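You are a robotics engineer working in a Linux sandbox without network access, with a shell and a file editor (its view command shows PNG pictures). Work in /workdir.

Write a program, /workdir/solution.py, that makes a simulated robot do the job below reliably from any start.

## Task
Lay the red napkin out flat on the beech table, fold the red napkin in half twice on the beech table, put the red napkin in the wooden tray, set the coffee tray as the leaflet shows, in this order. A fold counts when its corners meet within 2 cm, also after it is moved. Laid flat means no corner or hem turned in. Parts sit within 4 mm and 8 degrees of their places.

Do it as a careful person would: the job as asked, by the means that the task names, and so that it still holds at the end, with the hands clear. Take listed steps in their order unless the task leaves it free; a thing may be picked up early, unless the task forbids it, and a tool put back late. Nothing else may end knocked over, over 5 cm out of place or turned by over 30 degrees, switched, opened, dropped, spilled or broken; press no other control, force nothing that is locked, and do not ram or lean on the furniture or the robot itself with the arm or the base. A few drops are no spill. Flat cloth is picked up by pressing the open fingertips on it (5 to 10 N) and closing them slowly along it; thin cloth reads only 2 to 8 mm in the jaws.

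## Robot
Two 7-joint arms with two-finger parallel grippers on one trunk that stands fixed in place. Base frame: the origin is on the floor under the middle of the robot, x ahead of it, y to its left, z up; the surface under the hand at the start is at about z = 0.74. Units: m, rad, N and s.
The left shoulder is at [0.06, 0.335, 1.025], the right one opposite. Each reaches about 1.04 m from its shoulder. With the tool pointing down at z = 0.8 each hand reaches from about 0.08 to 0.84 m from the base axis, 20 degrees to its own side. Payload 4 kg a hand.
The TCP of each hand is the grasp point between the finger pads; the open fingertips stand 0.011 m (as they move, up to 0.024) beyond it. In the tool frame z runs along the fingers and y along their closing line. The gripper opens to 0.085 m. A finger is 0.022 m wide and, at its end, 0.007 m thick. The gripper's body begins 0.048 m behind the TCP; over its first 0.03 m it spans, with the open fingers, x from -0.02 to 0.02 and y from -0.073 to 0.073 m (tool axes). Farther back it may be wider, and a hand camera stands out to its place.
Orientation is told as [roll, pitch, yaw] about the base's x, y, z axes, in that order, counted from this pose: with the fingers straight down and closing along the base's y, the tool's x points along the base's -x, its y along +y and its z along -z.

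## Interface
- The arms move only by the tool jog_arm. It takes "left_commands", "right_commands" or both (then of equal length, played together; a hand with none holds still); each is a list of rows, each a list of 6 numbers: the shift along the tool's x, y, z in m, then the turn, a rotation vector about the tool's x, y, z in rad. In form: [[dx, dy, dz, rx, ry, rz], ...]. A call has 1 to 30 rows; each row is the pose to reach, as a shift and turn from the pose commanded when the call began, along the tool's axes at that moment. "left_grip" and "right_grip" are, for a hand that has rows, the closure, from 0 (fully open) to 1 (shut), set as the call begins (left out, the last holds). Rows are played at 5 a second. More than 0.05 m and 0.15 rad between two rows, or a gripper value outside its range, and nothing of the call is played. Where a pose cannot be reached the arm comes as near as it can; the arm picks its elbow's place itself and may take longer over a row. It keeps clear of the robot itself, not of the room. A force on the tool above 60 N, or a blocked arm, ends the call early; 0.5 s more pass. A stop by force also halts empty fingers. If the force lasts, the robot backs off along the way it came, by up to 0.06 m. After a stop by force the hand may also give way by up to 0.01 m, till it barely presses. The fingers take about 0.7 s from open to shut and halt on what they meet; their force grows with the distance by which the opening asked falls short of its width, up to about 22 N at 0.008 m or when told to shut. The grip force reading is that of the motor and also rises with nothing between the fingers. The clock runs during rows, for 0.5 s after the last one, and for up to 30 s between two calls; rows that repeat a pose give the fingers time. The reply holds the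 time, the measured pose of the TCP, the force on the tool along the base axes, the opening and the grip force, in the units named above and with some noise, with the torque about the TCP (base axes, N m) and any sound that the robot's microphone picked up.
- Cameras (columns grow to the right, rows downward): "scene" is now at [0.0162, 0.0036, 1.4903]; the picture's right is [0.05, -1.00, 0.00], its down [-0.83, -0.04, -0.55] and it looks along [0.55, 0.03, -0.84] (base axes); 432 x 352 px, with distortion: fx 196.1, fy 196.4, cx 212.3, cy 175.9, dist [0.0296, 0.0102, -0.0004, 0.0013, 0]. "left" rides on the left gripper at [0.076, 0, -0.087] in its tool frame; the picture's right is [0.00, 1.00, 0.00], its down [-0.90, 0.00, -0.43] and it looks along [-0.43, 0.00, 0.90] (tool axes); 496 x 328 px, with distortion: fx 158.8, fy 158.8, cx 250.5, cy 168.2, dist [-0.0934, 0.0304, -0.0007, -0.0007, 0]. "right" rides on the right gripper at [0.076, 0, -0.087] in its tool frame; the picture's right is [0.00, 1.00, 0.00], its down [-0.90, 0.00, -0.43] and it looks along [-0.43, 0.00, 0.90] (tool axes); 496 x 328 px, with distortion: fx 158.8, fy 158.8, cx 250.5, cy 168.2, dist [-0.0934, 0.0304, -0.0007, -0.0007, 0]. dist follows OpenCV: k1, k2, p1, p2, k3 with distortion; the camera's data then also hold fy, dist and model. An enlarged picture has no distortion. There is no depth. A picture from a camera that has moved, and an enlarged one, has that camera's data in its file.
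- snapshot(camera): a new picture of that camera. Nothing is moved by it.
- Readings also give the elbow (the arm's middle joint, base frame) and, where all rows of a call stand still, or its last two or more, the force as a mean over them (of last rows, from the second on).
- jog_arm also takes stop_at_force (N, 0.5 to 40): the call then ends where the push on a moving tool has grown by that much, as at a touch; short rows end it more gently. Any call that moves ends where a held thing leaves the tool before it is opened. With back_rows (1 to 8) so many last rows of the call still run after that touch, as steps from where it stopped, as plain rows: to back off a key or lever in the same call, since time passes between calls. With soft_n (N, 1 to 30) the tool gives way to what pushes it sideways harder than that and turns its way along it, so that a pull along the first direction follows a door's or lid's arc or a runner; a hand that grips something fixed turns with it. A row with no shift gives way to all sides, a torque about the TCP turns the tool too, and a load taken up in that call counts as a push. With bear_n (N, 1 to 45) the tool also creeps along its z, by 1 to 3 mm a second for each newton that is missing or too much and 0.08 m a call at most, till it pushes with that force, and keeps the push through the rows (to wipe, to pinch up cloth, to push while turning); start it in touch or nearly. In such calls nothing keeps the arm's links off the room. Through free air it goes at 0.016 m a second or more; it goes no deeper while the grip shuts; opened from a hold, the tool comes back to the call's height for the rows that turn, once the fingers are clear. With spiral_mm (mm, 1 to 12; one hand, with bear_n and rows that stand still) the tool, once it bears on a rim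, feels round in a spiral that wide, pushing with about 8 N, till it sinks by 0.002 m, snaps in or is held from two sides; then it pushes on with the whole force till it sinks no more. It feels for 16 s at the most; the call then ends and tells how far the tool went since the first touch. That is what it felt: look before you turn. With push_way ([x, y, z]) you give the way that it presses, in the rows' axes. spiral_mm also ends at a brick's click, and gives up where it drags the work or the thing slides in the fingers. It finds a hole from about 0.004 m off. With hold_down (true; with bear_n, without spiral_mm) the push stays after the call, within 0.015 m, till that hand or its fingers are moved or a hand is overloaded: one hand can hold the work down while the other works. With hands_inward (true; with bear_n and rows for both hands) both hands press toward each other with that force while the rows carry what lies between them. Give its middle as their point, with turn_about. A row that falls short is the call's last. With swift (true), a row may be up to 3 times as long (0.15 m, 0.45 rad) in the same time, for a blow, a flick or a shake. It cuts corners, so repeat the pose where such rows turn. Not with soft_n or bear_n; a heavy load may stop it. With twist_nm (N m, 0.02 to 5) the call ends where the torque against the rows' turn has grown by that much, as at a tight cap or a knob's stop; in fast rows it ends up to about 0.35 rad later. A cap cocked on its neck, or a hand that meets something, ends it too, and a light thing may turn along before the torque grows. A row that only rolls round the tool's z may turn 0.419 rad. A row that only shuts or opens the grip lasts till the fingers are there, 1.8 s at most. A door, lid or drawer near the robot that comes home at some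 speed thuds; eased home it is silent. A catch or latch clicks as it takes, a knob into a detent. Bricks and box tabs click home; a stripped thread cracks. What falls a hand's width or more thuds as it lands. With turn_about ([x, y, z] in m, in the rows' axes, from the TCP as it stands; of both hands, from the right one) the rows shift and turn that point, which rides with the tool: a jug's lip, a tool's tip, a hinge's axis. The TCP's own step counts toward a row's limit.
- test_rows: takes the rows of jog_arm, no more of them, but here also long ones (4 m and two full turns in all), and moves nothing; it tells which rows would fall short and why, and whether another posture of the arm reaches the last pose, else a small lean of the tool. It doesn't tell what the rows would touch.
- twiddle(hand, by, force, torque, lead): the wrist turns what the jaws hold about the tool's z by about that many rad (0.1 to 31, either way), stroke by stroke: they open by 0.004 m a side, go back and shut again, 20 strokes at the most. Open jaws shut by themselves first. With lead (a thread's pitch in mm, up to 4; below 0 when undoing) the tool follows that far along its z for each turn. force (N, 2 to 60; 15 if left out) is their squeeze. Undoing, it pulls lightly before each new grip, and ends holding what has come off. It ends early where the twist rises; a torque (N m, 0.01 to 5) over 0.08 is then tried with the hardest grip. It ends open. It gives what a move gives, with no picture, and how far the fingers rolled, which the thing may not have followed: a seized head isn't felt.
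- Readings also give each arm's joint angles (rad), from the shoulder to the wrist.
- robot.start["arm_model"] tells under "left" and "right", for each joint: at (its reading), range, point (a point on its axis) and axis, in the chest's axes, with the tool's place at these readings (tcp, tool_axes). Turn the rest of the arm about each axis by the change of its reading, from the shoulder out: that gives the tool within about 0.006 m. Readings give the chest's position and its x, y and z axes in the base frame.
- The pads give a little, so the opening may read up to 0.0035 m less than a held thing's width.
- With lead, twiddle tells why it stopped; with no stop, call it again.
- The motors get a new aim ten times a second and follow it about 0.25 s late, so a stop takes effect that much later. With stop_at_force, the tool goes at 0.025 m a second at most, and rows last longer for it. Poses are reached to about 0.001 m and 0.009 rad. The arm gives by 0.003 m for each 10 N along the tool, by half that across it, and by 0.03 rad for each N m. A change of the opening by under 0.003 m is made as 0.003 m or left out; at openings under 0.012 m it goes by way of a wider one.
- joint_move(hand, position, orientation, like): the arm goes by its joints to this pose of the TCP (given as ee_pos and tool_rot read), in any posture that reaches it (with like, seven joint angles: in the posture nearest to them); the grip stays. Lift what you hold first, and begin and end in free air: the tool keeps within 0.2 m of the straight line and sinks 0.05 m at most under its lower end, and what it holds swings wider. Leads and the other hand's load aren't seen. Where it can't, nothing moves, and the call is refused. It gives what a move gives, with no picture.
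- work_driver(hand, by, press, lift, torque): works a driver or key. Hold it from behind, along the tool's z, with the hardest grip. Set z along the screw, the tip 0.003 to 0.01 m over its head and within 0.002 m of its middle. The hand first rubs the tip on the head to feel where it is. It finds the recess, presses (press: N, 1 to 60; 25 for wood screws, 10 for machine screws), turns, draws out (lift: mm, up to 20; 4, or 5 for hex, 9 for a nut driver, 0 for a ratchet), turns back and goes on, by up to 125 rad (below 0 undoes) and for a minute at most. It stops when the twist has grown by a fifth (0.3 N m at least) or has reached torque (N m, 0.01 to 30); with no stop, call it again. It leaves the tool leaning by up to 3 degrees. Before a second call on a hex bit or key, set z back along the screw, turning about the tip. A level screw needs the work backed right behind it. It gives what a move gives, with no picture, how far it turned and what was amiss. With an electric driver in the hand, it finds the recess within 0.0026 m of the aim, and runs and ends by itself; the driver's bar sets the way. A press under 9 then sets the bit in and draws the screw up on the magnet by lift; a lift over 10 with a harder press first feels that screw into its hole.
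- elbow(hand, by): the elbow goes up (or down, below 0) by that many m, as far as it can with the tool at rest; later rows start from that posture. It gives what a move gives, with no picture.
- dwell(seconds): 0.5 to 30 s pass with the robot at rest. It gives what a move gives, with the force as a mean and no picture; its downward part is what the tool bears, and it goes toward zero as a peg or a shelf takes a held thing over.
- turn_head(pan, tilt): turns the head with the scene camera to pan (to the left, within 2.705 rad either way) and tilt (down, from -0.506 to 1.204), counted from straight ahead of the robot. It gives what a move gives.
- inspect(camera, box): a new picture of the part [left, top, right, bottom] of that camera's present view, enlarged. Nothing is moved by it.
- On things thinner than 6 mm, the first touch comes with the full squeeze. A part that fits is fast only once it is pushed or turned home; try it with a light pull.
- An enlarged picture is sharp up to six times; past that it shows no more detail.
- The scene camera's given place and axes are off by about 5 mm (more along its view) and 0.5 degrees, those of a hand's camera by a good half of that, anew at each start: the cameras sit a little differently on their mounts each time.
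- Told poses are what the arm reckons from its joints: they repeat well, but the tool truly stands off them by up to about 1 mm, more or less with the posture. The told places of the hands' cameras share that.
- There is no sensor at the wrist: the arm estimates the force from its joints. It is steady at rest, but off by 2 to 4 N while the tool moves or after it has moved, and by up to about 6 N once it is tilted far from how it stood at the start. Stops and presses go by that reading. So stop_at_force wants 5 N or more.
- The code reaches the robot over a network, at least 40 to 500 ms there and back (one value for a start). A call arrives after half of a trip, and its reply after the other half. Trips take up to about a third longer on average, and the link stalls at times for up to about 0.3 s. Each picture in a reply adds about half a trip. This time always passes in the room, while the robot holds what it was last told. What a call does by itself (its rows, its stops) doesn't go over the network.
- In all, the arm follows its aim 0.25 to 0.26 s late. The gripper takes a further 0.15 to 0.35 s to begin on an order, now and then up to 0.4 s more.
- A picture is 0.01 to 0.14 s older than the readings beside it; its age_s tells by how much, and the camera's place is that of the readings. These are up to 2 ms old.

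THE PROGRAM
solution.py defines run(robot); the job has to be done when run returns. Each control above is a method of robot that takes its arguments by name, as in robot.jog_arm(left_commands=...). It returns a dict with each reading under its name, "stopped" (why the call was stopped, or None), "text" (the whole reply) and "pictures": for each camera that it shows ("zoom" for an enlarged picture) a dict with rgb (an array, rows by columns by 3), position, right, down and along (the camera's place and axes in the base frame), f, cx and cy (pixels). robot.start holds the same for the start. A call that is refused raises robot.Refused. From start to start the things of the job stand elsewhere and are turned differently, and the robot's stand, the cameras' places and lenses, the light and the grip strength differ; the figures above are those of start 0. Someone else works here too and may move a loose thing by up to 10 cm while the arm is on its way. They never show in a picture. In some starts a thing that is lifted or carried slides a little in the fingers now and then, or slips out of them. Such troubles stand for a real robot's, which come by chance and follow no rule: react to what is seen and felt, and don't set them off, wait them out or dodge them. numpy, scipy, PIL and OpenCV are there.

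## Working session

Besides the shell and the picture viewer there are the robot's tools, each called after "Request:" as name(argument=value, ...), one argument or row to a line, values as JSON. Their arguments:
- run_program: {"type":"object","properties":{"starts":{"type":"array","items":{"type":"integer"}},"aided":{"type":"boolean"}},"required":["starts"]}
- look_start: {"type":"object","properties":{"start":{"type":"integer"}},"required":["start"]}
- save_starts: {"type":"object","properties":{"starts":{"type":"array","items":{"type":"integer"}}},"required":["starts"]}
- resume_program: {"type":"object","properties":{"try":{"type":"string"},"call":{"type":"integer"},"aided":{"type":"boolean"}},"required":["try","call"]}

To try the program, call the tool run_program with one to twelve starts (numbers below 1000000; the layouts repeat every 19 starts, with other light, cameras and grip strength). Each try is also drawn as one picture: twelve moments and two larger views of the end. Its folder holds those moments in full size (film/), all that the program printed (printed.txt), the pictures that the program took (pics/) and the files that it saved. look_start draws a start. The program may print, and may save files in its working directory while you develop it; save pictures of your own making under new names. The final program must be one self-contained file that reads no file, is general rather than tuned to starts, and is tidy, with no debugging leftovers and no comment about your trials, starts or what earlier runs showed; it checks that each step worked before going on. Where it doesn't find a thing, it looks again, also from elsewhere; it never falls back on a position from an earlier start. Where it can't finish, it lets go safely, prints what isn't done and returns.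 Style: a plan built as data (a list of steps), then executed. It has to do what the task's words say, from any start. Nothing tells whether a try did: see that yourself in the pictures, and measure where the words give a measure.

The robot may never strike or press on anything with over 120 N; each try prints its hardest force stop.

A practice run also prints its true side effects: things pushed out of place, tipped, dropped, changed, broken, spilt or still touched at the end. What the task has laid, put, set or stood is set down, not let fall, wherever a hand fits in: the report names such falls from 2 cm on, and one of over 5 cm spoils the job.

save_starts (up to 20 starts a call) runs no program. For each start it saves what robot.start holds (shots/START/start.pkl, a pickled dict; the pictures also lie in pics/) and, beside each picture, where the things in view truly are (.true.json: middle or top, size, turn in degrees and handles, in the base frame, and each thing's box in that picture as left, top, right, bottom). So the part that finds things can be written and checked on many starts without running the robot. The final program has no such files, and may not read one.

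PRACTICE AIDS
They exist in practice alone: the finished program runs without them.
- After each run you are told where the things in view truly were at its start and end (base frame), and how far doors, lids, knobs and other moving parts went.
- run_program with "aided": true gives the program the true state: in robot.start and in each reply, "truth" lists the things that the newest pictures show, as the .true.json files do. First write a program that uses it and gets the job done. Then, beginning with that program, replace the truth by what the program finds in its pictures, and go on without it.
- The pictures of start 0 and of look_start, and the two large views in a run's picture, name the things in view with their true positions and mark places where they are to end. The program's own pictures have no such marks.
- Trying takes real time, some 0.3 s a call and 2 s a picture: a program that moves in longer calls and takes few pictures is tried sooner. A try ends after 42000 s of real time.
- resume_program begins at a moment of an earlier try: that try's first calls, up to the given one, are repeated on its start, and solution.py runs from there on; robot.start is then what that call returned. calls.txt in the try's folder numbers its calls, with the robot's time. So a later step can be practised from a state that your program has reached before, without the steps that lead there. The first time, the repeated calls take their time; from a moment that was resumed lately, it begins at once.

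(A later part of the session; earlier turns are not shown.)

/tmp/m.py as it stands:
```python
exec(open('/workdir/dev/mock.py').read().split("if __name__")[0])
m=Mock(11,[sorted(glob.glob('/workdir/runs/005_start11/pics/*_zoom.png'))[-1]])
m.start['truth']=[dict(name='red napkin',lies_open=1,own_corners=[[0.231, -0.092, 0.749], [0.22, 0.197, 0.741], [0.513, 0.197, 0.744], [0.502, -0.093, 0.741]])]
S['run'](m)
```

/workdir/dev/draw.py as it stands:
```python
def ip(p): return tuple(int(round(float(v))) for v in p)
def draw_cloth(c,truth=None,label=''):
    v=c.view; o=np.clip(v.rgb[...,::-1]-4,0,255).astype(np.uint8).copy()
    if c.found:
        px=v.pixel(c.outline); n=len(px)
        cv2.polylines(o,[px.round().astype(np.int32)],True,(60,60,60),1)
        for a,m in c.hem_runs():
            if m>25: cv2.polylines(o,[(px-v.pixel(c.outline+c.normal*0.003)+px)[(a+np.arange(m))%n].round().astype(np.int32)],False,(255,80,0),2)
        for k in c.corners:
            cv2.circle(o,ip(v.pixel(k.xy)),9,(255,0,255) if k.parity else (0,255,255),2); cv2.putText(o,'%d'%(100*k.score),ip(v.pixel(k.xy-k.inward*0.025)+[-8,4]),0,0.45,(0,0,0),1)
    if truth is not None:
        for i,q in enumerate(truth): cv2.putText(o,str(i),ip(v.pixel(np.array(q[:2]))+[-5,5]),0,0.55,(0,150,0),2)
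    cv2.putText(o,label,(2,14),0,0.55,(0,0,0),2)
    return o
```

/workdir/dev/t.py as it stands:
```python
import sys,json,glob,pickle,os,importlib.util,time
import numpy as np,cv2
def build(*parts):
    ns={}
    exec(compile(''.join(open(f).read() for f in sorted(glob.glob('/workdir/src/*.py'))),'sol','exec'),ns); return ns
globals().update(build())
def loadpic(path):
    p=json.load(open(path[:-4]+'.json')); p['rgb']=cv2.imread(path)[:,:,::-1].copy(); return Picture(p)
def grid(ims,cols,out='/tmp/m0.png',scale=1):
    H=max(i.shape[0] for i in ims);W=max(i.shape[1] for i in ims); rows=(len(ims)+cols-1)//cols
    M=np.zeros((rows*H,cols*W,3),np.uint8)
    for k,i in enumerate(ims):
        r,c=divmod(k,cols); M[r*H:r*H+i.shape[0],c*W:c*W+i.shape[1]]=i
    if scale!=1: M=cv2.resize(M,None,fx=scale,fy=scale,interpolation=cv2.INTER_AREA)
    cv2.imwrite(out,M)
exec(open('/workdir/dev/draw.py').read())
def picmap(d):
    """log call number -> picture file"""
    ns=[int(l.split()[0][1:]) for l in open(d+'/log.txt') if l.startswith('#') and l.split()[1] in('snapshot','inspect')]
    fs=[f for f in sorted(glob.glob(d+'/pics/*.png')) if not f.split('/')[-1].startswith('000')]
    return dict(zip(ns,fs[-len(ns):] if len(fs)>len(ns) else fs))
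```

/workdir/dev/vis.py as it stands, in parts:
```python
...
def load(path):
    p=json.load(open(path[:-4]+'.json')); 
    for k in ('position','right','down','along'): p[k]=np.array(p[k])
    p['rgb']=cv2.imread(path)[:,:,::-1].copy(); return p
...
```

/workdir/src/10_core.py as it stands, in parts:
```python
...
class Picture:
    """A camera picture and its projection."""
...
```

```bash
cd /workdir && cat dev/e5.py dev/e8body.py dev/mock.py dev/m.py dev/cyc.py dev/tops.py dev/mont.py
```

```text
SPREADS=5
def corners_true():
    return np.array(TRUTH['red napkin']['own_corners'])[:,:2]
def close_up(job,hands,tag,r=0.06):
    rig=job.rig
    for h in hands:
        P=rig.snapshot(h); cv2.imwrite('top_%s%s.png'%(tag,h[0]),P.rgb[...,::-1])
    log('TRUE',tag,TRUTH['red napkin']['own_corners'],TRUTH['red napkin']['top_z'])
def side_view(job,tag):
    rig=job.rig; c=np.array(TRUTH['red napkin']['centre'])
    P=rig.enlarge('scene',c+0.19*np.array([(1,1,0),(1,-1,0),(-1,1,0),(-1,-1,0)])); cv2.imwrite('top_%ss.png'%tag,P.rgb[...,::-1])
    log('TRUE',tag,TRUTH['red napkin']['own_corners'],TRUTH['red napkin']['top_z'])
def pinch_at(job,spots,yaws,g,tag,force=7):
    rig=job.rig
    rig.dash({h:[leaned_pinch(h,spots[h],0.95,yaws[h]),leaned_pinch(h,spots[h],0.87,yaws[h])] for h in spots},dict.fromkeys(spots,g))
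    close_up(job,spots,tag+'h')
    rig.move({h:leaned_pinch(h,spots[h],TABLE_Z+fingertip(g)+0.006,yaws[h]) for h in spots},speed=0.15)
    rig.stay(spots,rows=4,bear_n=force)
    rig.stay(spots,gap=0.0,rows=4,bear_n=force)
def tipped(xy,z,yaw,way,lean):
    """pose whose closed fingertips are at xy,z"""
    t=pose(xy,z,yaw,0,-lean*np.sign(unit(yaw+np.pi/2)@way)); t[:3]-=0.0245*axes_of(t)[:,2]; return t
def release(job,hands,way,tag):
    rig=job.rig
    rig.stay(hands,gap=0.018,rows=2)
    rig.move({h:[shifted(rig.aim[h],0.0,way*0.03),shifted(rig.aim[h],0.07,way*0.045)] for h in hands},speed=0.1)
    close_up(job,hands,tag+'r')
def folds(job):
    rig=job.rig
    job.room=room=Room(rig.snapshot('scene')); look_at_napkin(job); X=np.array([1.0,0]); F=0.205 if room.front<0.23 else 0.255
    log('front',room.front)
    C=corners_true(); u=direction(C[3]-C[0]); v=direction(C[2]-C[3]); spot=C[0]+0.014*u+0.014*v
    rig.dash({'right':[pose(spot,0.95,0),pose(spot,0.80,0)]},{'right':0.0})
    rig.move({'right':pose(spot,0.768,0)},speed=0.12); rig.stay(['right'],rows=3,bear_n=4)
    rig.move({'right':shifted(rig.aim['right'],xy=-u*0.024-v*0.012)},speed=0.04,bear_n=4,rest=1)
    rig.move({'right':shifted(rig.aim['right'],0.06)},speed=0.15)
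    look_at_napkin(job)
    # fold 1
    C=corners_true(); L=(C[1]+C[2])/2; R=(C[0]+C[3])/2; line=direction(L-R)
    spots={'left':L-0.016*line,'right':R+0.016*line}; yaws={'left':heading(line),'right':heading(line)-np.pi}
    span=length(spots['left']-spots['right']); mid=(L+R)/2
    pinch_at(job,spots,yaws,0.04,'A')
    def both(x,y,z,lean=0.0,turn=1.0):
        a=heading(line)+turn*(np.pi/2-heading(line))
        return {h:tipped(np.array([x,y])+SIDE[h]*unit(a)*span/2,z,a-(np.pi if h=='right' else 0),X,lean) for h in HANDS}
    def go(ws,**k): return rig.move({h:[w[h] for w in ws] for h in ws[0]},**k)
    go([both(*mid,0.92,0,0)],speed=0.15,rest=2); side_view(job,'A1')
    go([both(F-0.03,0.03,0.92,0.5),both(F-0.03,0.03,0.81,0.5),both(F+0.06,0.03,0.77,0.5),both(F+0.21,0.03,0.751,0.5)],speed=0.15,rest=1)
    close_up(job,HANDS,'A2'); release(job,HANDS,X,'A'); look_at_napkin(job); side_view(job,'A3')
    # fold 2
    C=corners_true(); L=(C[1]+C[2])/2; R=(C[0]+C[3])/2; line=direction(L-R); w=turned(line,-np.pi/2)
    spot=(L+R)/2+w*0.072; yaw=heading(w)
    pinch_at(job,{'left':spot},{'left':yaw},0.045,'B')
    rig.move({'left':tipped(spot,0.93,yaw,X,0)},speed=0.15,rest=2); side_view(job,'B1')
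    go([{'left':tipped(np.array(p[:2]),p[2],np.pi/2,X,0.5)} for p in ((F-0.03,0.03,0.93),(F-0.03,0.03,0.81),(F+0.06,0.03,0.775),(F+0.21,0.03,0.752))],speed=0.15,rest=1)
    close_up(job,['left'],'B2'); release(job,['left'],X,'B'); look_at_napkin(job); side_view(job,'B3')
    # carry
    C=corners_true(); spot=np.array([F+0.21+0.02-0.015,0.03]); tray=np.array(TRUTH['wooden tray']['centre'][:2]); ty=wrap(np.radians(TRUTH['wooden tray']['yaw']),np.pi/2); way=unit(ty)
    pinch_at(job,{'left':spot},{'left':np.pi/2},0.045,'C')
    rig.move({'left':[tipped(spot+(-0.03,0),0.84,np.pi/2,X,0),tipped(spot+(-0.08,0),0.94,np.pi/2,X,0)]},speed=0.15,rest=2); side_view(job,'C1')
    go([{'left':tipped(tray+way*s,z,ty+np.pi/2,way,l)} for s,z,l in ((-0.15,0.95,0.5),(-0.15,0.89,0.5),(-0.08,0.82,0.5),(0.0,0.785,0.5),(0.06,0.758,0.3))],speed=0.15,rest=1)
    close_up(job,['left'],'C2')
    rig.stay(['left'],gap=0.018,rows=2); rig.move({'left':[shifted(rig.aim['left'],0.005,way*0.02),shifted(rig.aim['left'],0.1,way*0.04)]},speed=0.1)
    close_up(job,['left'],'C3'); job.park(-0.3,0.1); rig.snapshot('scene'); side_view(job,'C4')
def keep(job,name,P):
    _pickle.dump((P.__dict__,dict(TRUTH),job.rig.measured('right')),open('pic_%s.pkl'%name,'wb'))
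def coffee_views(job):
    rig=job.rig; survey(job); room=job.room
    T=room.things['coffee tray']; K=room.things['crockery tray']; box=lambda c,r,z:[(c[0]+a*r,c[1]+b*r,z) for a in(1,-1) for b in(1,-1)]
    rig.dash({'left':pose((0.42,0.35),1.05,np.pi/2)})
    for tag,B,views in (('T',T,((0.0,0.06,0.92),(-np.pi/2,0.04,0.92),(-np.pi,0.04,0.92))),('K',K,((-np.pi,0.04,0.98),(0.0,0.04,0.98)))):
        for i,(yaw,d,z) in enumerate(views):
            rig.dash({'right':leaned_into_reach('right',pose(B.centre+d*unit(yaw),z,yaw))})
            keep(job,'%s%d'%(tag,i),rig.snapshot('right')); keep(job,'%s%dz'%(tag,i),rig.enlarge('right',at_height(Box(B.centre,B.yaw,B.size+0.04).corners(),0.76)))
    for n in ('coffee saucer','small water tumbler','brass sweet dish','lemon cologne bottle','guest cup','domed dish lid'):
        c=TRUTH[n]['centre']; rig.dash({'right':pose(np.array(c[:2])+(0.0,0),0.88,0.0)}); rig.snapshot('right')
        keep(job,n.split()[-1],rig.enlarge('right',box(c,0.05,0.745)+box(c,0.04,c[2]*2-0.744)))
    rig.dash({'right':pose(K.centre+(0,0.1),0.95,-np.pi/2)})
    rig.dash({'right':pose(K.centre+(-0.02,0.19),0.83,-np.pi/2,-0.7)}); keep(job,'side',rig.snapshot('right'))
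    for n in ('coffee saucer','brass sweet dish','domed dish lid'):
        c=TRUTH[n]['centre']; keep(job,'side_'+n.split()[-1],rig.enlarge('right',box(c,0.05,0.745)+box(c,0.04,0.8)))
    rig.dash({'right':pose(K.centre+(0,0.1),0.95,-np.pi/2)})
def run(robot):
    job=Job(Spy(robot)); log('START',_time.time())
    try:
        (folds if job.rig.reply['time']>20 else coffee_views)(job)
    except Exception: log(_tb.format_exc()); print(_tb.format_exc()[-300:])
    log('END',_time.time())
SPREADS=5
def corners_true():
    return np.array(TRUTH['red napkin']['own_corners'])[:,:2]
def close_up(job,hands,tag,r=0.06):
    rig=job.rig
    for h in hands:
        P=rig.snapshot(h); cv2.imwrite('top_%s%s.png'%(tag,h[0]),P.rgb[...,::-1])
    log('TRUE',tag,TRUTH['red napkin']['own_corners'],TRUTH['red napkin']['top_z'])
def side_view(job,tag):
    rig=job.rig; c=np.array(TRUTH['red napkin']['centre'])
    P=rig.enlarge('scene',c+0.19*np.array([(1,1,0),(1,-1,0),(-1,1,0),(-1,-1,0)])); cv2.imwrite('top_%ss.png'%tag,P.rgb[...,::-1])
    log('TRUE',tag,TRUTH['red napkin']['own_corners'],TRUTH['red napkin']['top_z'])
def pinch_at(job,spots,yaws,g,tag,force=7):
    rig=job.rig
    rig.dash({h:[leaned_pinch(h,spots[h],0.95,yaws[h]),leaned_pinch(h,spots[h],0.87,yaws[h])] for h in spots},dict.fromkeys(spots,g))
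    close_up(job,spots,tag+'h')
    rig.move({h:leaned_pinch(h,spots[h],TABLE_Z+fingertip(g)+0.006,yaws[h]) for h in spots},speed=0.15)
    rig.stay(spots,rows=4,bear_n=force)
    rig.stay(spots,gap=0.0,rows=4,bear_n=force)

def tipped(xy,z,yaw,way,lean,pitch=0.0):
    t=pose(xy,z,yaw,pitch,-lean*np.sign(unit(yaw+np.pi/2)@way)); t[:3]-=0.0245*axes_of(t)[:,2]; return t
def release(job,hands,way,tag):
    rig=job.rig
    rig.stay(hands,gap=0.02,rows=2)
    rig.move({h:[shifted(rig.aim[h],0.0,way*0.045),shifted(rig.aim[h],0.07,way*0.06)] for h in hands},speed=0.1)

def zoom(job,h,tag,r=0.045):
    rig=job.rig; rig.snapshot(h); t=rig.aim[h]; p=t[:3]+0.0245*axes_of(t)[:,2]; p[2]=max(p[2]-0.02,0.742)
    P=rig.enlarge(h,p+r*np.array([(1,1,0),(1,-1,0),(-1,1,0),(-1,-1,0)])); cv2.imwrite('top_%s%s.png'%(tag,h[0]),P.rgb[...,::-1])
    log('TRUE',tag,TRUTH['red napkin']['own_corners'],TRUTH['red napkin']['top_z'])
def go(job,ws,**k):
    rig=job.rig
    if not rig.move({h:[w[h] for w in ws] for h in ws[0]},**k): rig.move(ws[-1],**k)
def spread_of(): C=corners_true(); return max(length(a-b) for a in C for b in C)
def fold2(job):
    rig=job.rig; Y=np.array([0,1.0])
    C=corners_true(); L=(C[1]+C[2])/2; R=(C[0]+C[3])/2; line=direction(L-R); w=turned(line,-np.pi/2); yaw=heading(w)
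    hem=(L+R)/2; crease=hem+0.148*w; g=G; P=PITCH; ys={'right':yaw,'left':yaw+np.pi}; spots={'right':hem+INSET*w,'left':crease-0.015*w}
    rig.dash({h:[tipped(spots[h]+SIDE[h]*0.02*w,0.88,ys[h],Y,0,P),tipped(spots[h],0.78,ys[h],Y,0,P)] for h in HANDS},dict.fromkeys(HANDS,g))
    go(job,[{h:tipped(spots[h],0.742-0.0245+fingertip(g),ys[h],Y,0,P) for h in HANDS}],speed=0.1)
    rig.stay(HANDS,rows=4,bear_n=FORCE); rig.stay(HANDS,gap=0.0,rows=4,bear_n=FORCE); zoom(job,'right','E2')
    def two(s,z,lean): return {h:tipped(spots[h]+s*line,z,ys[h],Y,lean,P) for h in HANDS}
    H=0.93-g/2; go(job,[two(0,H,0)],speed=0.15,rest=1); zoom(job,'right','E3',0.07)
    if 0.0016<rig.gap('right')<0.0026: return None
    go(job,[two(-0.17,H,0.4)],speed=0.15,rest=3)
    go(job,[two(-0.15,H-0.028,0.4),two(-0.04,H-0.068,0.4),two(0.02,0.79,0.4),two(0.055,0.755,0.4)],speed=0.12,rest=1)
    zoom(job,'right','E35',0.1); release(job,HANDS,line,'E'); return spots,line,w
def carry(job,spots,line,w):
    rig=job.rig; cloth=look_at_napkin(job); side_view(job,'E4')
    edge=(spots['left']+spots['right'])/2; edge=edge+line*(((cloth.outline-edge)@line)[np.abs((cloth.outline-edge)@w)<0.03].max()+0.006); log('edge',r3(edge))
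    yaw=heading(w); g=0.06 if SCRAPE else 0.085; spot=edge-(0.051-g/2 if SCRAPE else 0.0735)*line
    rig.dash({'left':[pose(spot,0.95,yaw),pose(spot,0.82,yaw)]},{'left':g}); zoom(job,'left','C0',0.09)
    rig.move({'left':tipped(spot,0.746-0.0245+fingertip(g),yaw,line,0.09*SCRAPE)},speed=0.12); rig.stay(['left'],rows=4,bear_n=7 if SCRAPE else 10)
    for k in range(4*SCRAPE):
        g-=0.015; rig.move({'left':shifted(rig.aim['left'],xy=-0.0075*line)},{'left':max(g,0)},speed=0.02,bear_n=7)
        if k==1: zoom(job,'left','C1')
    if not SCRAPE: rig.stay(['left'],gap=0.0,rows=4,bear_n=10)
    zoom(job,'left','C2'); at=rig.aim['left'][:2].copy()
    tray=np.array(TRUTH['wooden tray']['centre'][:2]); ty=wrap(np.radians(TRUTH['wooden tray']['yaw']),np.pi/2); way=unit(ty+np.pi/2)
    if SCRAPE:
        go(job,[{'left':tipped(at-0.03*line,0.82,yaw,line,0)},{'left':tipped(at-0.06*line,0.89,yaw,line,0)}],speed=0.15,rest=2); side_view(job,'C3')
        go(job,[{'left':tipped(tray+way*s,z,ty,way,l)} for s,z,l in ((-0.16,0.89,0),(-0.15,0.85,0),(-0.08,0.815,0),(-0.02,0.785,0),(0.03,0.752,0))],speed=0.12,rest=1)
        rig.stay(['left'],rows=2,bear_n=4); log('x'); zoom(job,'left','C35',0.1)
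        for k in range(3): rig.move({'left':shifted(rig.aim['left'],xy=0.009*way)},{'left':0.018*(k+1)},speed=0.025,bear_n=4)
    else:
        go(job,[{'left':tipped(at,0.85,yaw,line,0)}],speed=0.15,rest=2); side_view(job,'C3')
        go(job,[{'left':tipped(tray,z,ty,way,0)} for z in (0.85,0.752)],speed=0.12,rest=1); zoom(job,'left','C35',0.1)
        rig.stay(['left'],rows=2,bear_n=10); rig.stay(['left'],gap=0.085,rows=6,bear_n=10)
    rig.move({'left':shifted(rig.aim['left'],0.1)},speed=0.12)
    close_up(job,['left'],'C4'); job.park(-0.3,0.1); side_view(job,'C5')
def run(robot):
    job=Job(Spy(robot)); log('START',_time.time())
    try:
        job.room=Room(job.rig.snapshot('scene')); o=fold2(job)
        if o: carry(job,*o)
    except Exception: log(_tb.format_exc()); print(_tb.format_exc()[-300:])
    log('END',_time.time())
"""kinematic mock with planar pictures: catches exceptions, row limits and reach faults"""
import sys,os,json,glob,pickle,random,numpy as np,cv2
from scipy.spatial.transform import Rotation as Rot
os.makedirs('/tmp/mock',exist_ok=True); os.chdir('/tmp/mock'); open('log.txt','w').close()
S={}; exec(compile(open('/workdir/solution.py').read(),'/workdir/solution.py','exec'),S)
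def loadp(path):
    p=json.load(open(path[:-4]+'.json')); p['rgb']=cv2.imread(path)[:,:,::-1].copy(); return p
class Refused(Exception): pass
class Mock:
    Refused=Refused
    def __init__(s,n,naps):
        s.start=pickle.load(open(f'/workdir/shots/{n}/start.pkl','rb')); s.st=dict(s.start); s.naps=naps; s.k=0
        s.T={t['name']:t for t in json.load(open(f'/workdir/shots/{n}/pics/000_scene.true.json'))['things']}
        s.v=S['TopView'](S['Picture'](s.start['pictures']['scene']),(0,-0.9),(1,0.9),0.001,0.748)
        s.bg=(s.v.rgb-4).copy(); W=s.T['wooden tray']; s.wm=S['Box'](W['centre'][:2],np.radians(W['yaw']),(0.26,0.26)).outside_by(s.v.xy)<0
        s.sprite=s.bg[s.wm]; s.wood=np.median(s.bg[(s.v.xy[...,0]>0.28)&(s.v.xy[...,0]<0.6)&(abs(s.v.xy[...,1])<0.5)],0)
        s.bg[s.wm]=s.wood; s.bg[np.linalg.norm(s.v.xy-s.T['red napkin']['centre'][:2],axis=-1)<0.15]=s.wood
        s.ws=np.zeros(2); s.hold=False; s.t=0
        s.pose={h:(np.array(s.st[h+'_ee_pos']),S['axes_of'](np.r_[0,0,0,s.st[h+'_tool_rot']])) for h in('left','right')}
    def world(s):
        im=s.bg.copy(); r,c=np.nonzero(s.wm); im[r-int(s.ws[0]*1000),c-int(s.ws[1]*1000)]=s.sprite
        f=s.naps[s.k%len(s.naps)]; v=S['TopView'](S['Picture'](loadp(f)),(0.2,-0.2),(0.6,0.3)); c=S['Cloth'](v,v.xy[...,0]>0)
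        r,q=np.nonzero(c.mask); d=(c.middle-[0.40,0.03])*1000; w=np.median(v.rgb[~c.mask],0)
        im[r+400+int(d[0]),q+600+int(d[1])]=(v.rgb[c.mask]-4)*s.wood/w
        return np.clip(im,0,255).astype(np.uint8)
    def reply(s):
        o=dict(s.st,stopped=None,text='',time=round(s.t,1)); o.pop('pictures',None)
        for h,(p,R) in s.pose.items(): o[h+'_ee_pos']=p.tolist(); o[h+'_tool_rot']=Rot.from_matrix(R@np.diag([-1,1,-1.])).as_euler('xyz').tolist()
        return o
    def jog_arm(s,**k):
        m=3 if k.get('swift') else 1
        assert not(k.get('swift') and 'bear_n' in k)
        for h in('left','right'):
            if h+'_commands' not in k: continue
            rows=np.array(k[h+'_commands']); assert 1<=len(rows)<=30; p,R=s.pose[h]; prev=np.zeros(6)
            for r in rows:
                assert np.linalg.norm(r[:3]-prev[:3])<=0.05*m,(r,prev); assert (Rot.from_rotvec(prev[3:]).inv()*Rot.from_rotvec(r[3:])).magnitude()<=0.15*m,(r,prev); prev=r
                q=p+R@r[:3]; w=q-0.31*(R@Rot.from_rotvec(r[3:]).as_matrix())[:,2]; d=np.linalg.norm(w-[0.06,0.335*S['SIDE'][h],1.025])
                if not 0.245<d<0.72: print('reach',h,q.round(3),round(d,3))
            if h+'_grip' in k:
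                g=0.085*(1-k[h+'_grip']); was=s.st[h+'_finger_gap']; s.hold=h=='left' and g==0 and was>0.045
                if g>0.02 and 0<was<0.002 and h=='left': s.k+=1
                s.st[h+'_finger_gap']=max(g,0.006 if s.hold else 0.0015)
            if s.hold and h=='left': s.ws+=(R@rows[-1,:3])[:2]
            s.pose[h]=(p+R@rows[-1,:3],R@Rot.from_rotvec(rows[-1,3:]).as_matrix())
        s.t+=len(rows)/5+0.7; return s.reply()
    def cam(s,c):
        d=dict(s.start['pictures'][c]); d['dist']=None
        if c!='scene':
            p,R=s.pose[c]; d.update(position=p+R@[.076,0,-.087],right=R@[0,1,0],down=R@[-.903,0,-.43],along=R@[-.43,0,.903])
        d['fy']=d['f']; return d
    def render(s,d,W,H):
        u,v=np.meshgrid(np.arange(W),np.arange(H)); ray=((u-d['cx'])/d['f'])[...,None]*d['right']+((v-d['cy'])/d['f'])[...,None]*d['down']+np.array(d['along'])
        X=d['position']+ray*((0.744-d['position'][2])/np.minimum(ray[...,2:],-1e-3))
        d['rgb']=S['sample'](cv2.GaussianBlur(s.world(),(0,0),0.8),s.v.pixel(X[...,:2])); return d
    def snapshot(s,camera):
        d=s.cam(camera); H,W=d['rgb'].shape[:2]; return dict(s.reply(),pictures={camera:s.render(d,W,H)})
    def inspect(s,camera,box):
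        d=s.cam(camera); H,W=d['rgb'].shape[:2]; k=min(W/(box[2]-box[0]),H/(box[3]-box[1]))
        d.update(f=d['f']*k,fy=d['f']*k,cx=(d['cx']-box[0])*k,cy=(d['cy']-box[1])*k)
        return dict(s.reply(),pictures={'zoom':s.render(d,int(k*(box[2]-box[0])),int(k*(box[3]-box[1])))})
    def turn_head(s,**k): return s.reply()
    def dwell(s,**k): return s.reply()
    def joint_move(s,hand,position,orientation,like=None):
        s.pose[hand]=(np.array(position),S['axes_of'](np.r_[0,0,0,orientation])); s.st[hand+'_joint angles']=like; return s.reply()
if __name__=='__main__':
    n=int(sys.argv[1]); naps=[sorted(glob.glob(f'/workdir/runs/{a}/pics/*_zoom.png'))[int(b)] for a,b in (x.split(':') for x in sys.argv[2:])]
    S['run'](Mock(n,naps))
import sys; sys.path.insert(0,'/workdir/dev')
import mock,glob,numpy as np
naps=[sorted(glob.glob('/workdir/runs/005_start11/pics/*_zoom.png'))[-1]]
m=mock.Mock(11,naps); m.t=float(sys.argv[1]); m.start['time']=m.t
m.T['red napkin']['own_corners']=[[.284,-.116,.75],[.284,.178,.75],[.283,.181,.75],[.282,-.111,.75]]
mock.S['TRUTH'].update(m.T); mock.S['run'](m)
import sys,re,glob
run=sys.argv[1]
for s in sys.argv[2].split(','):
    print('==',s); out=''
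    for l in open(f'runs/{run}_start{s}/log.txt'):
        if l.startswith('LOOK'):
            if out: print(out)
            out='%s c%s op %s '%(l.split()[1],l.split()[3],l.split('TRUE')[1].split()[0]); on=False
        elif l.startswith('TAKE'): out+=' '.join(re.findall(r"\('(\w+)'",l))
        elif l.startswith('TOOK'): out+=' NONE' if 'None' in l else ''
        elif l.startswith('#') and 'jog' in l and out:
            g=[round(1000*float(x),1) for x in re.findall(r'gap ([-\d.]+)',l)]
            F=re.findall(r'F\[(.*?)\]',l); P=[eval(x) for x in re.findall(r'[LR] (\[.*?\])',l)]
            st=re.search(r' t [\d.]+ (.*?) ?[LR] \[',l).group(1).strip()[:28]
            if "_grip': 1.0" in l: on=True; out+=' |close %s'%g
            elif on and "_grip': 0." in l: on=False
            elif on and 'bear_n' not in l:
                sp=round(sum((a-b)**2 for a,b in zip(*P))**.5,3) if len(P)==2 else ''
                out+=' |%s%s %s%s'%('STR ' if 'stop_at' in l else '',sp,g,(' !'+st) if st else '')+(' Fy%s'%[int(eval(f)[1]) for f in F] if 'stop_at' in l else '')
        elif l.startswith('     [') and 'reach' in l: out+=' [reach:%s]'%l[l.index('reach'):][:60]
    print(out)
import sys,cv2,numpy as np,glob,os,re
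# tops.py run scale tags  starts
run,sc=sys.argv[1],float(sys.argv[2]); tags=sys.argv[3].split(','); starts=sys.argv[4].split(',') if len(sys.argv)>4 else [d.split('start')[1] for d in sorted(glob.glob(f'runs/{run}_start*'))]
S=int(320*sc);Hh=int(266*sc)
M=np.zeros((len(starts)*Hh,len(tags)*S,3),np.uint8)
for r,s in enumerate(starts):
    for c,t in enumerate(tags):
        f=f'runs/{run}_start{s}/top_{t}.png'
        if t.startswith('z'):
            z=sorted(glob.glob(f'runs/{run}_start{s}/pics/*_zoom.png')); k=int(t[1:]); f=z[k] if k<len(z) else ''
        if not os.path.exists(f): continue
        im=cv2.imread(f); k=min(S/im.shape[1],Hh/im.shape[0]); im=cv2.resize(im,None,fx=k,fy=k,interpolation=cv2.INTER_AREA)[:Hh,:S]
        cv2.putText(im,f'{s}:{t}',(2,12),0,0.45,(0,255,0),1)
        M[r*Hh:r*Hh+im.shape[0],c*S:c*S+im.shape[1]]=im
cv2.imwrite('/tmp/m0.png',M)
import sys,cv2,numpy as np,os
# mont.py out cols scale files...
out,cols,sc=sys.argv[1],int(sys.argv[2]),float(sys.argv[3])
ims=[]
for f in sys.argv[4:]:
    im=cv2.imread(f); im=cv2.resize(im,None,fx=sc,fy=sc,interpolation=cv2.INTER_CUBIC if sc>1 else cv2.INTER_AREA)
    cv2.putText(im,os.path.basename(f)[:-4][:24],(2,12),0,0.45,(0,255,0),1); ims.append(im)
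H=max(i.shape[0] for i in ims);W=max(i.shape[1] for i in ims)
rows=(len(ims)+cols-1)//cols
M=np.zeros((rows*H,cols*W,3),np.uint8)
for k,i in enumerate(ims):
    r,c=divmod(k,cols); M[r*H:r*H+i.shape[0],c*W:c*W+i.shape[1]]=i
cv2.imwrite(out,M)
```

```bash
cd /workdir && cat > dev/k.py <<'EOF'
exec(open('/workdir/dev/t.py').read())
def loadk(s,name,run='007'):
    d,T,tool=pickle.load(open(f'/workdir/runs/{run}_start{s}/pic_{name}.pkl','rb')); P=Picture.__new__(Picture); P.__dict__.update(d); return P,T,tool
def bgr(P): return np.ascontiguousarray(P.rgb[...,::-1])
EOF
python3 - <<'EOF'
exec(open('/workdir/dev/k.py').read())
names=['T0','T0z','T1z','T2z','K0','K0z','K1z','side','side_saucer']
ims=[bgr(loadk(0,n)[0]) for n in names]
print([i.shape for i in ims])
grid(ims,3)
P,T,tool=loadk(0,'side')
for k,v in T.items(): print(k,v)
EOF
```

```text
[(328, 496, 3), (324, 496, 3), (324, 496, 3), (324, 496, 3), (328, 496, 3), (324, 496, 3), (324, 496, 3), (328, 496, 3), (324, 496, 3)]
red napkin {'name': 'red napkin', 'centre': [0.348, 0.021, 0.762], 'corners': [[0.426, -0.014, 0.764], [0.424, 0.062, 0.763], [0.229, 0.039, 0.75], [0.225, -0.015, 0.753]], 'top_z': 0.807, 'own_corners': [[0.337, 0.018, 0.741], [0.433, 0.04, 0.741], [0.354, 0.007, 0.788], [0.227, 0.003, 0.741]], 'lies_open': 0.21}
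beech table {'name': 'beech table', 'top': [0.6, 0.03, 0.74], 'size': [1.23, 0.79], 'yaw': -90.0}
wooden tray inside {'name': 'wooden tray inside', 'top': [0.395, 0.237, 0.745], 'size': [0.226, 0.226], 'yaw': -120.0}
copper coffee tray {'name': 'copper coffee tray', 'centre': [0.305, -0.269, 0.745], 'size': [0.25, 0.15, 0.011], 'yaw': -94.0, 'tilt': 0, 'foot_top_z': [0.74, 0.751]}
coffee saucer {'name': 'coffee saucer', 'centre': [0.54, -0.227, 0.754], 'size': [0.092, 0.092, 0.02], 'yaw': -78.0, 'tilt': 0, 'foot_top_z': [0.744, 0.764]}
small water tumbler {'name': 'small water tumbler', 'centre': [0.441, -0.219, 0.78], 'size': [0.05, 0.048, 0.072], 'yaw': -78.0, 'tilt': 0, 'foot_top_z': [0.744, 0.816]}
brass sweet dish {'name': 'brass sweet dish', 'centre': [0.462, -0.298, 0.757], 'size': [0.054, 0.054, 0.027], 'yaw': -78.0, 'tilt': 0, 'foot_top_z': [0.744, 0.771]}
lemon cologne bottle {'name': 'lemon cologne bottle', 'centre': [0.493, -0.353, 0.784], 'size': [0.03, 0.03, 0.08], 'yaw': -78.0, 'tilt': 0, 'foot_top_z': [0.744, 0.824]}
guest cup {'name': 'guest cup', 'centre': [0.577, -0.352, 0.772], 'size': [0.073, 0.057, 0.055], 'yaw': -78.0, 'tilt': 0, 'foot_top_z': [0.744, 0.799]}
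domed dish lid {'name': 'domed dish lid', 'centre': [0.486, -0.415, 0.767], 'size': [0.055, 0.055, 0.046], 'yaw': -78.0, 'tilt': 0, 'foot_top_z': [0.744, 0.79]}
crockery tray {'name': 'crockery tray', 'centre': [0.52, -0.305, 0.744], 'size': [0.27, 0.19, 0.009], 'yaw': -78.0, 'tilt': 0, 'foot_top_z': [0.74, 0.749]}
wooden tray {'name': 'wooden tray', 'centre': [0.395, 0.237, 0.754], 'size': [0.24, 0.24, 0.028], 'yaw': -120.0, 'tilt': 0, 'foot_top_z': [0.74, 0.768]}
coffee tray leaflet {'name': 'coffee tray leaflet', 'centre': [0.74, -0.052, 0.873], 'size': [0.42, 0.193, 0.265], 'yaw': -82.0, 'tilt': 0, 'foot_top_z': [0.74, 1.005]}
```

View /tmp/m0.png

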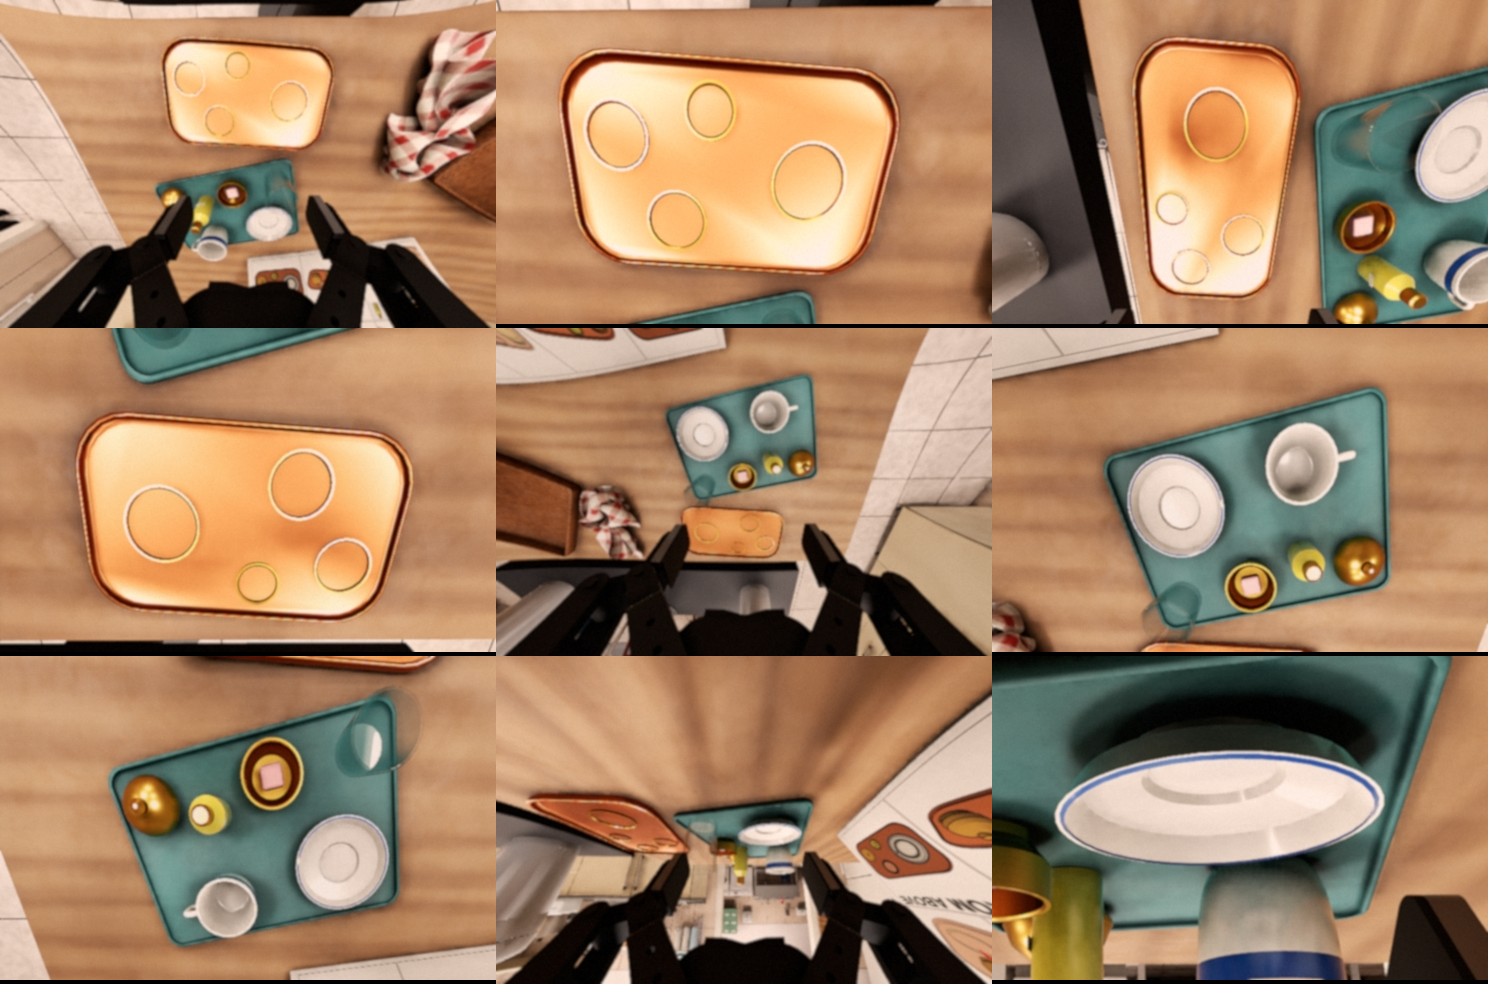

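```bash
cd /workdir && python3 - <<'EOF'
exec(open('/workdir/dev/k.py').read())
names=['saucer','tumbler','dish','bottle','cup','lid','side_dish','side_lid']
ims=[bgr(loadk(0,n)[0]) for n in names]
grid(ims,3)
EOF
ls runs/002_start0 runs/002_start0/pics | head -60; ls pics start0/pics
```

```text
runs/002_start0:
calls.txt
film
film.png
pics
printed.txt
solution.py

runs/002_start0/pics:
000_left.json
000_left.png
000_right.json
000_right.png
000_scene.json
000_scene.png
002_zoom.json
002_zoom.png
003_zoom.json
003_zoom.png
004_zoom.json
004_zoom.png
005_zoom.json
005_zoom.png
006_zoom.json
006_zoom.png
007_zoom.json
007_zoom.png
008_zoom.json
008_zoom.png
009_zoom.json
009_zoom.png
012_zoom.json
012_zoom.png
013_zoom.json
013_zoom.png
015_zoom.json
015_zoom.png
pics:

start0/pics:
000_left.json
000_left.png
000_right.json
000_right.png
000_scene.json
000_scene.png
```

View /tmp/m0.png

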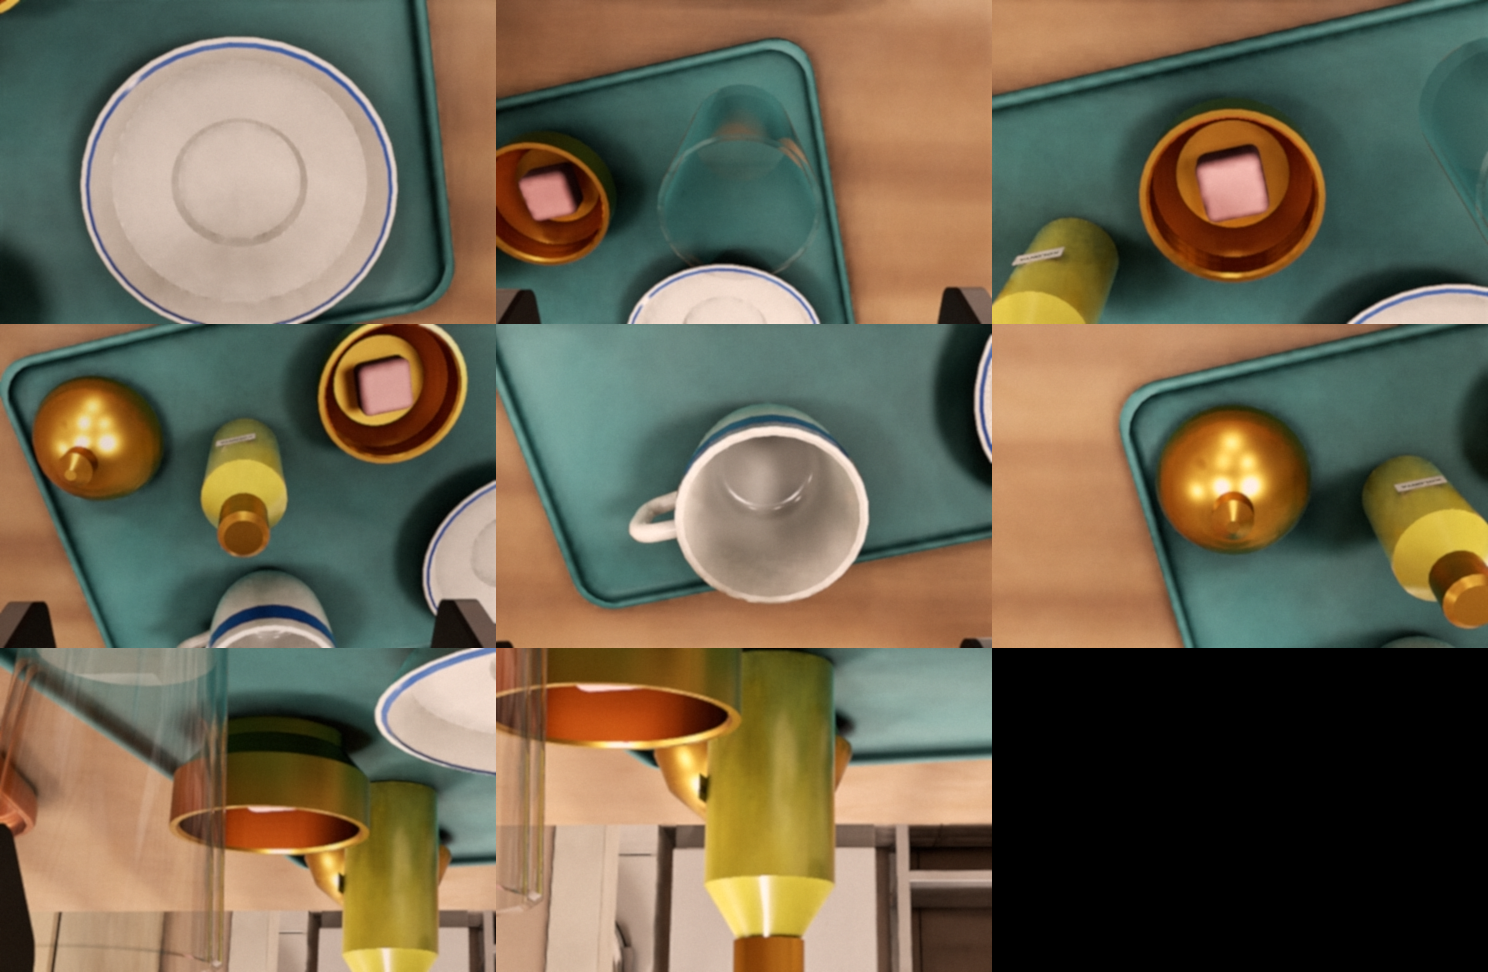

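```bash
cd /workdir && python3 dev/mont.py /tmp/m1.png 3 1.2 runs/002_start0/pics/00[2-9]_zoom.png runs/002_start0/pics/01*_zoom.png
```

```text
(no output)
```

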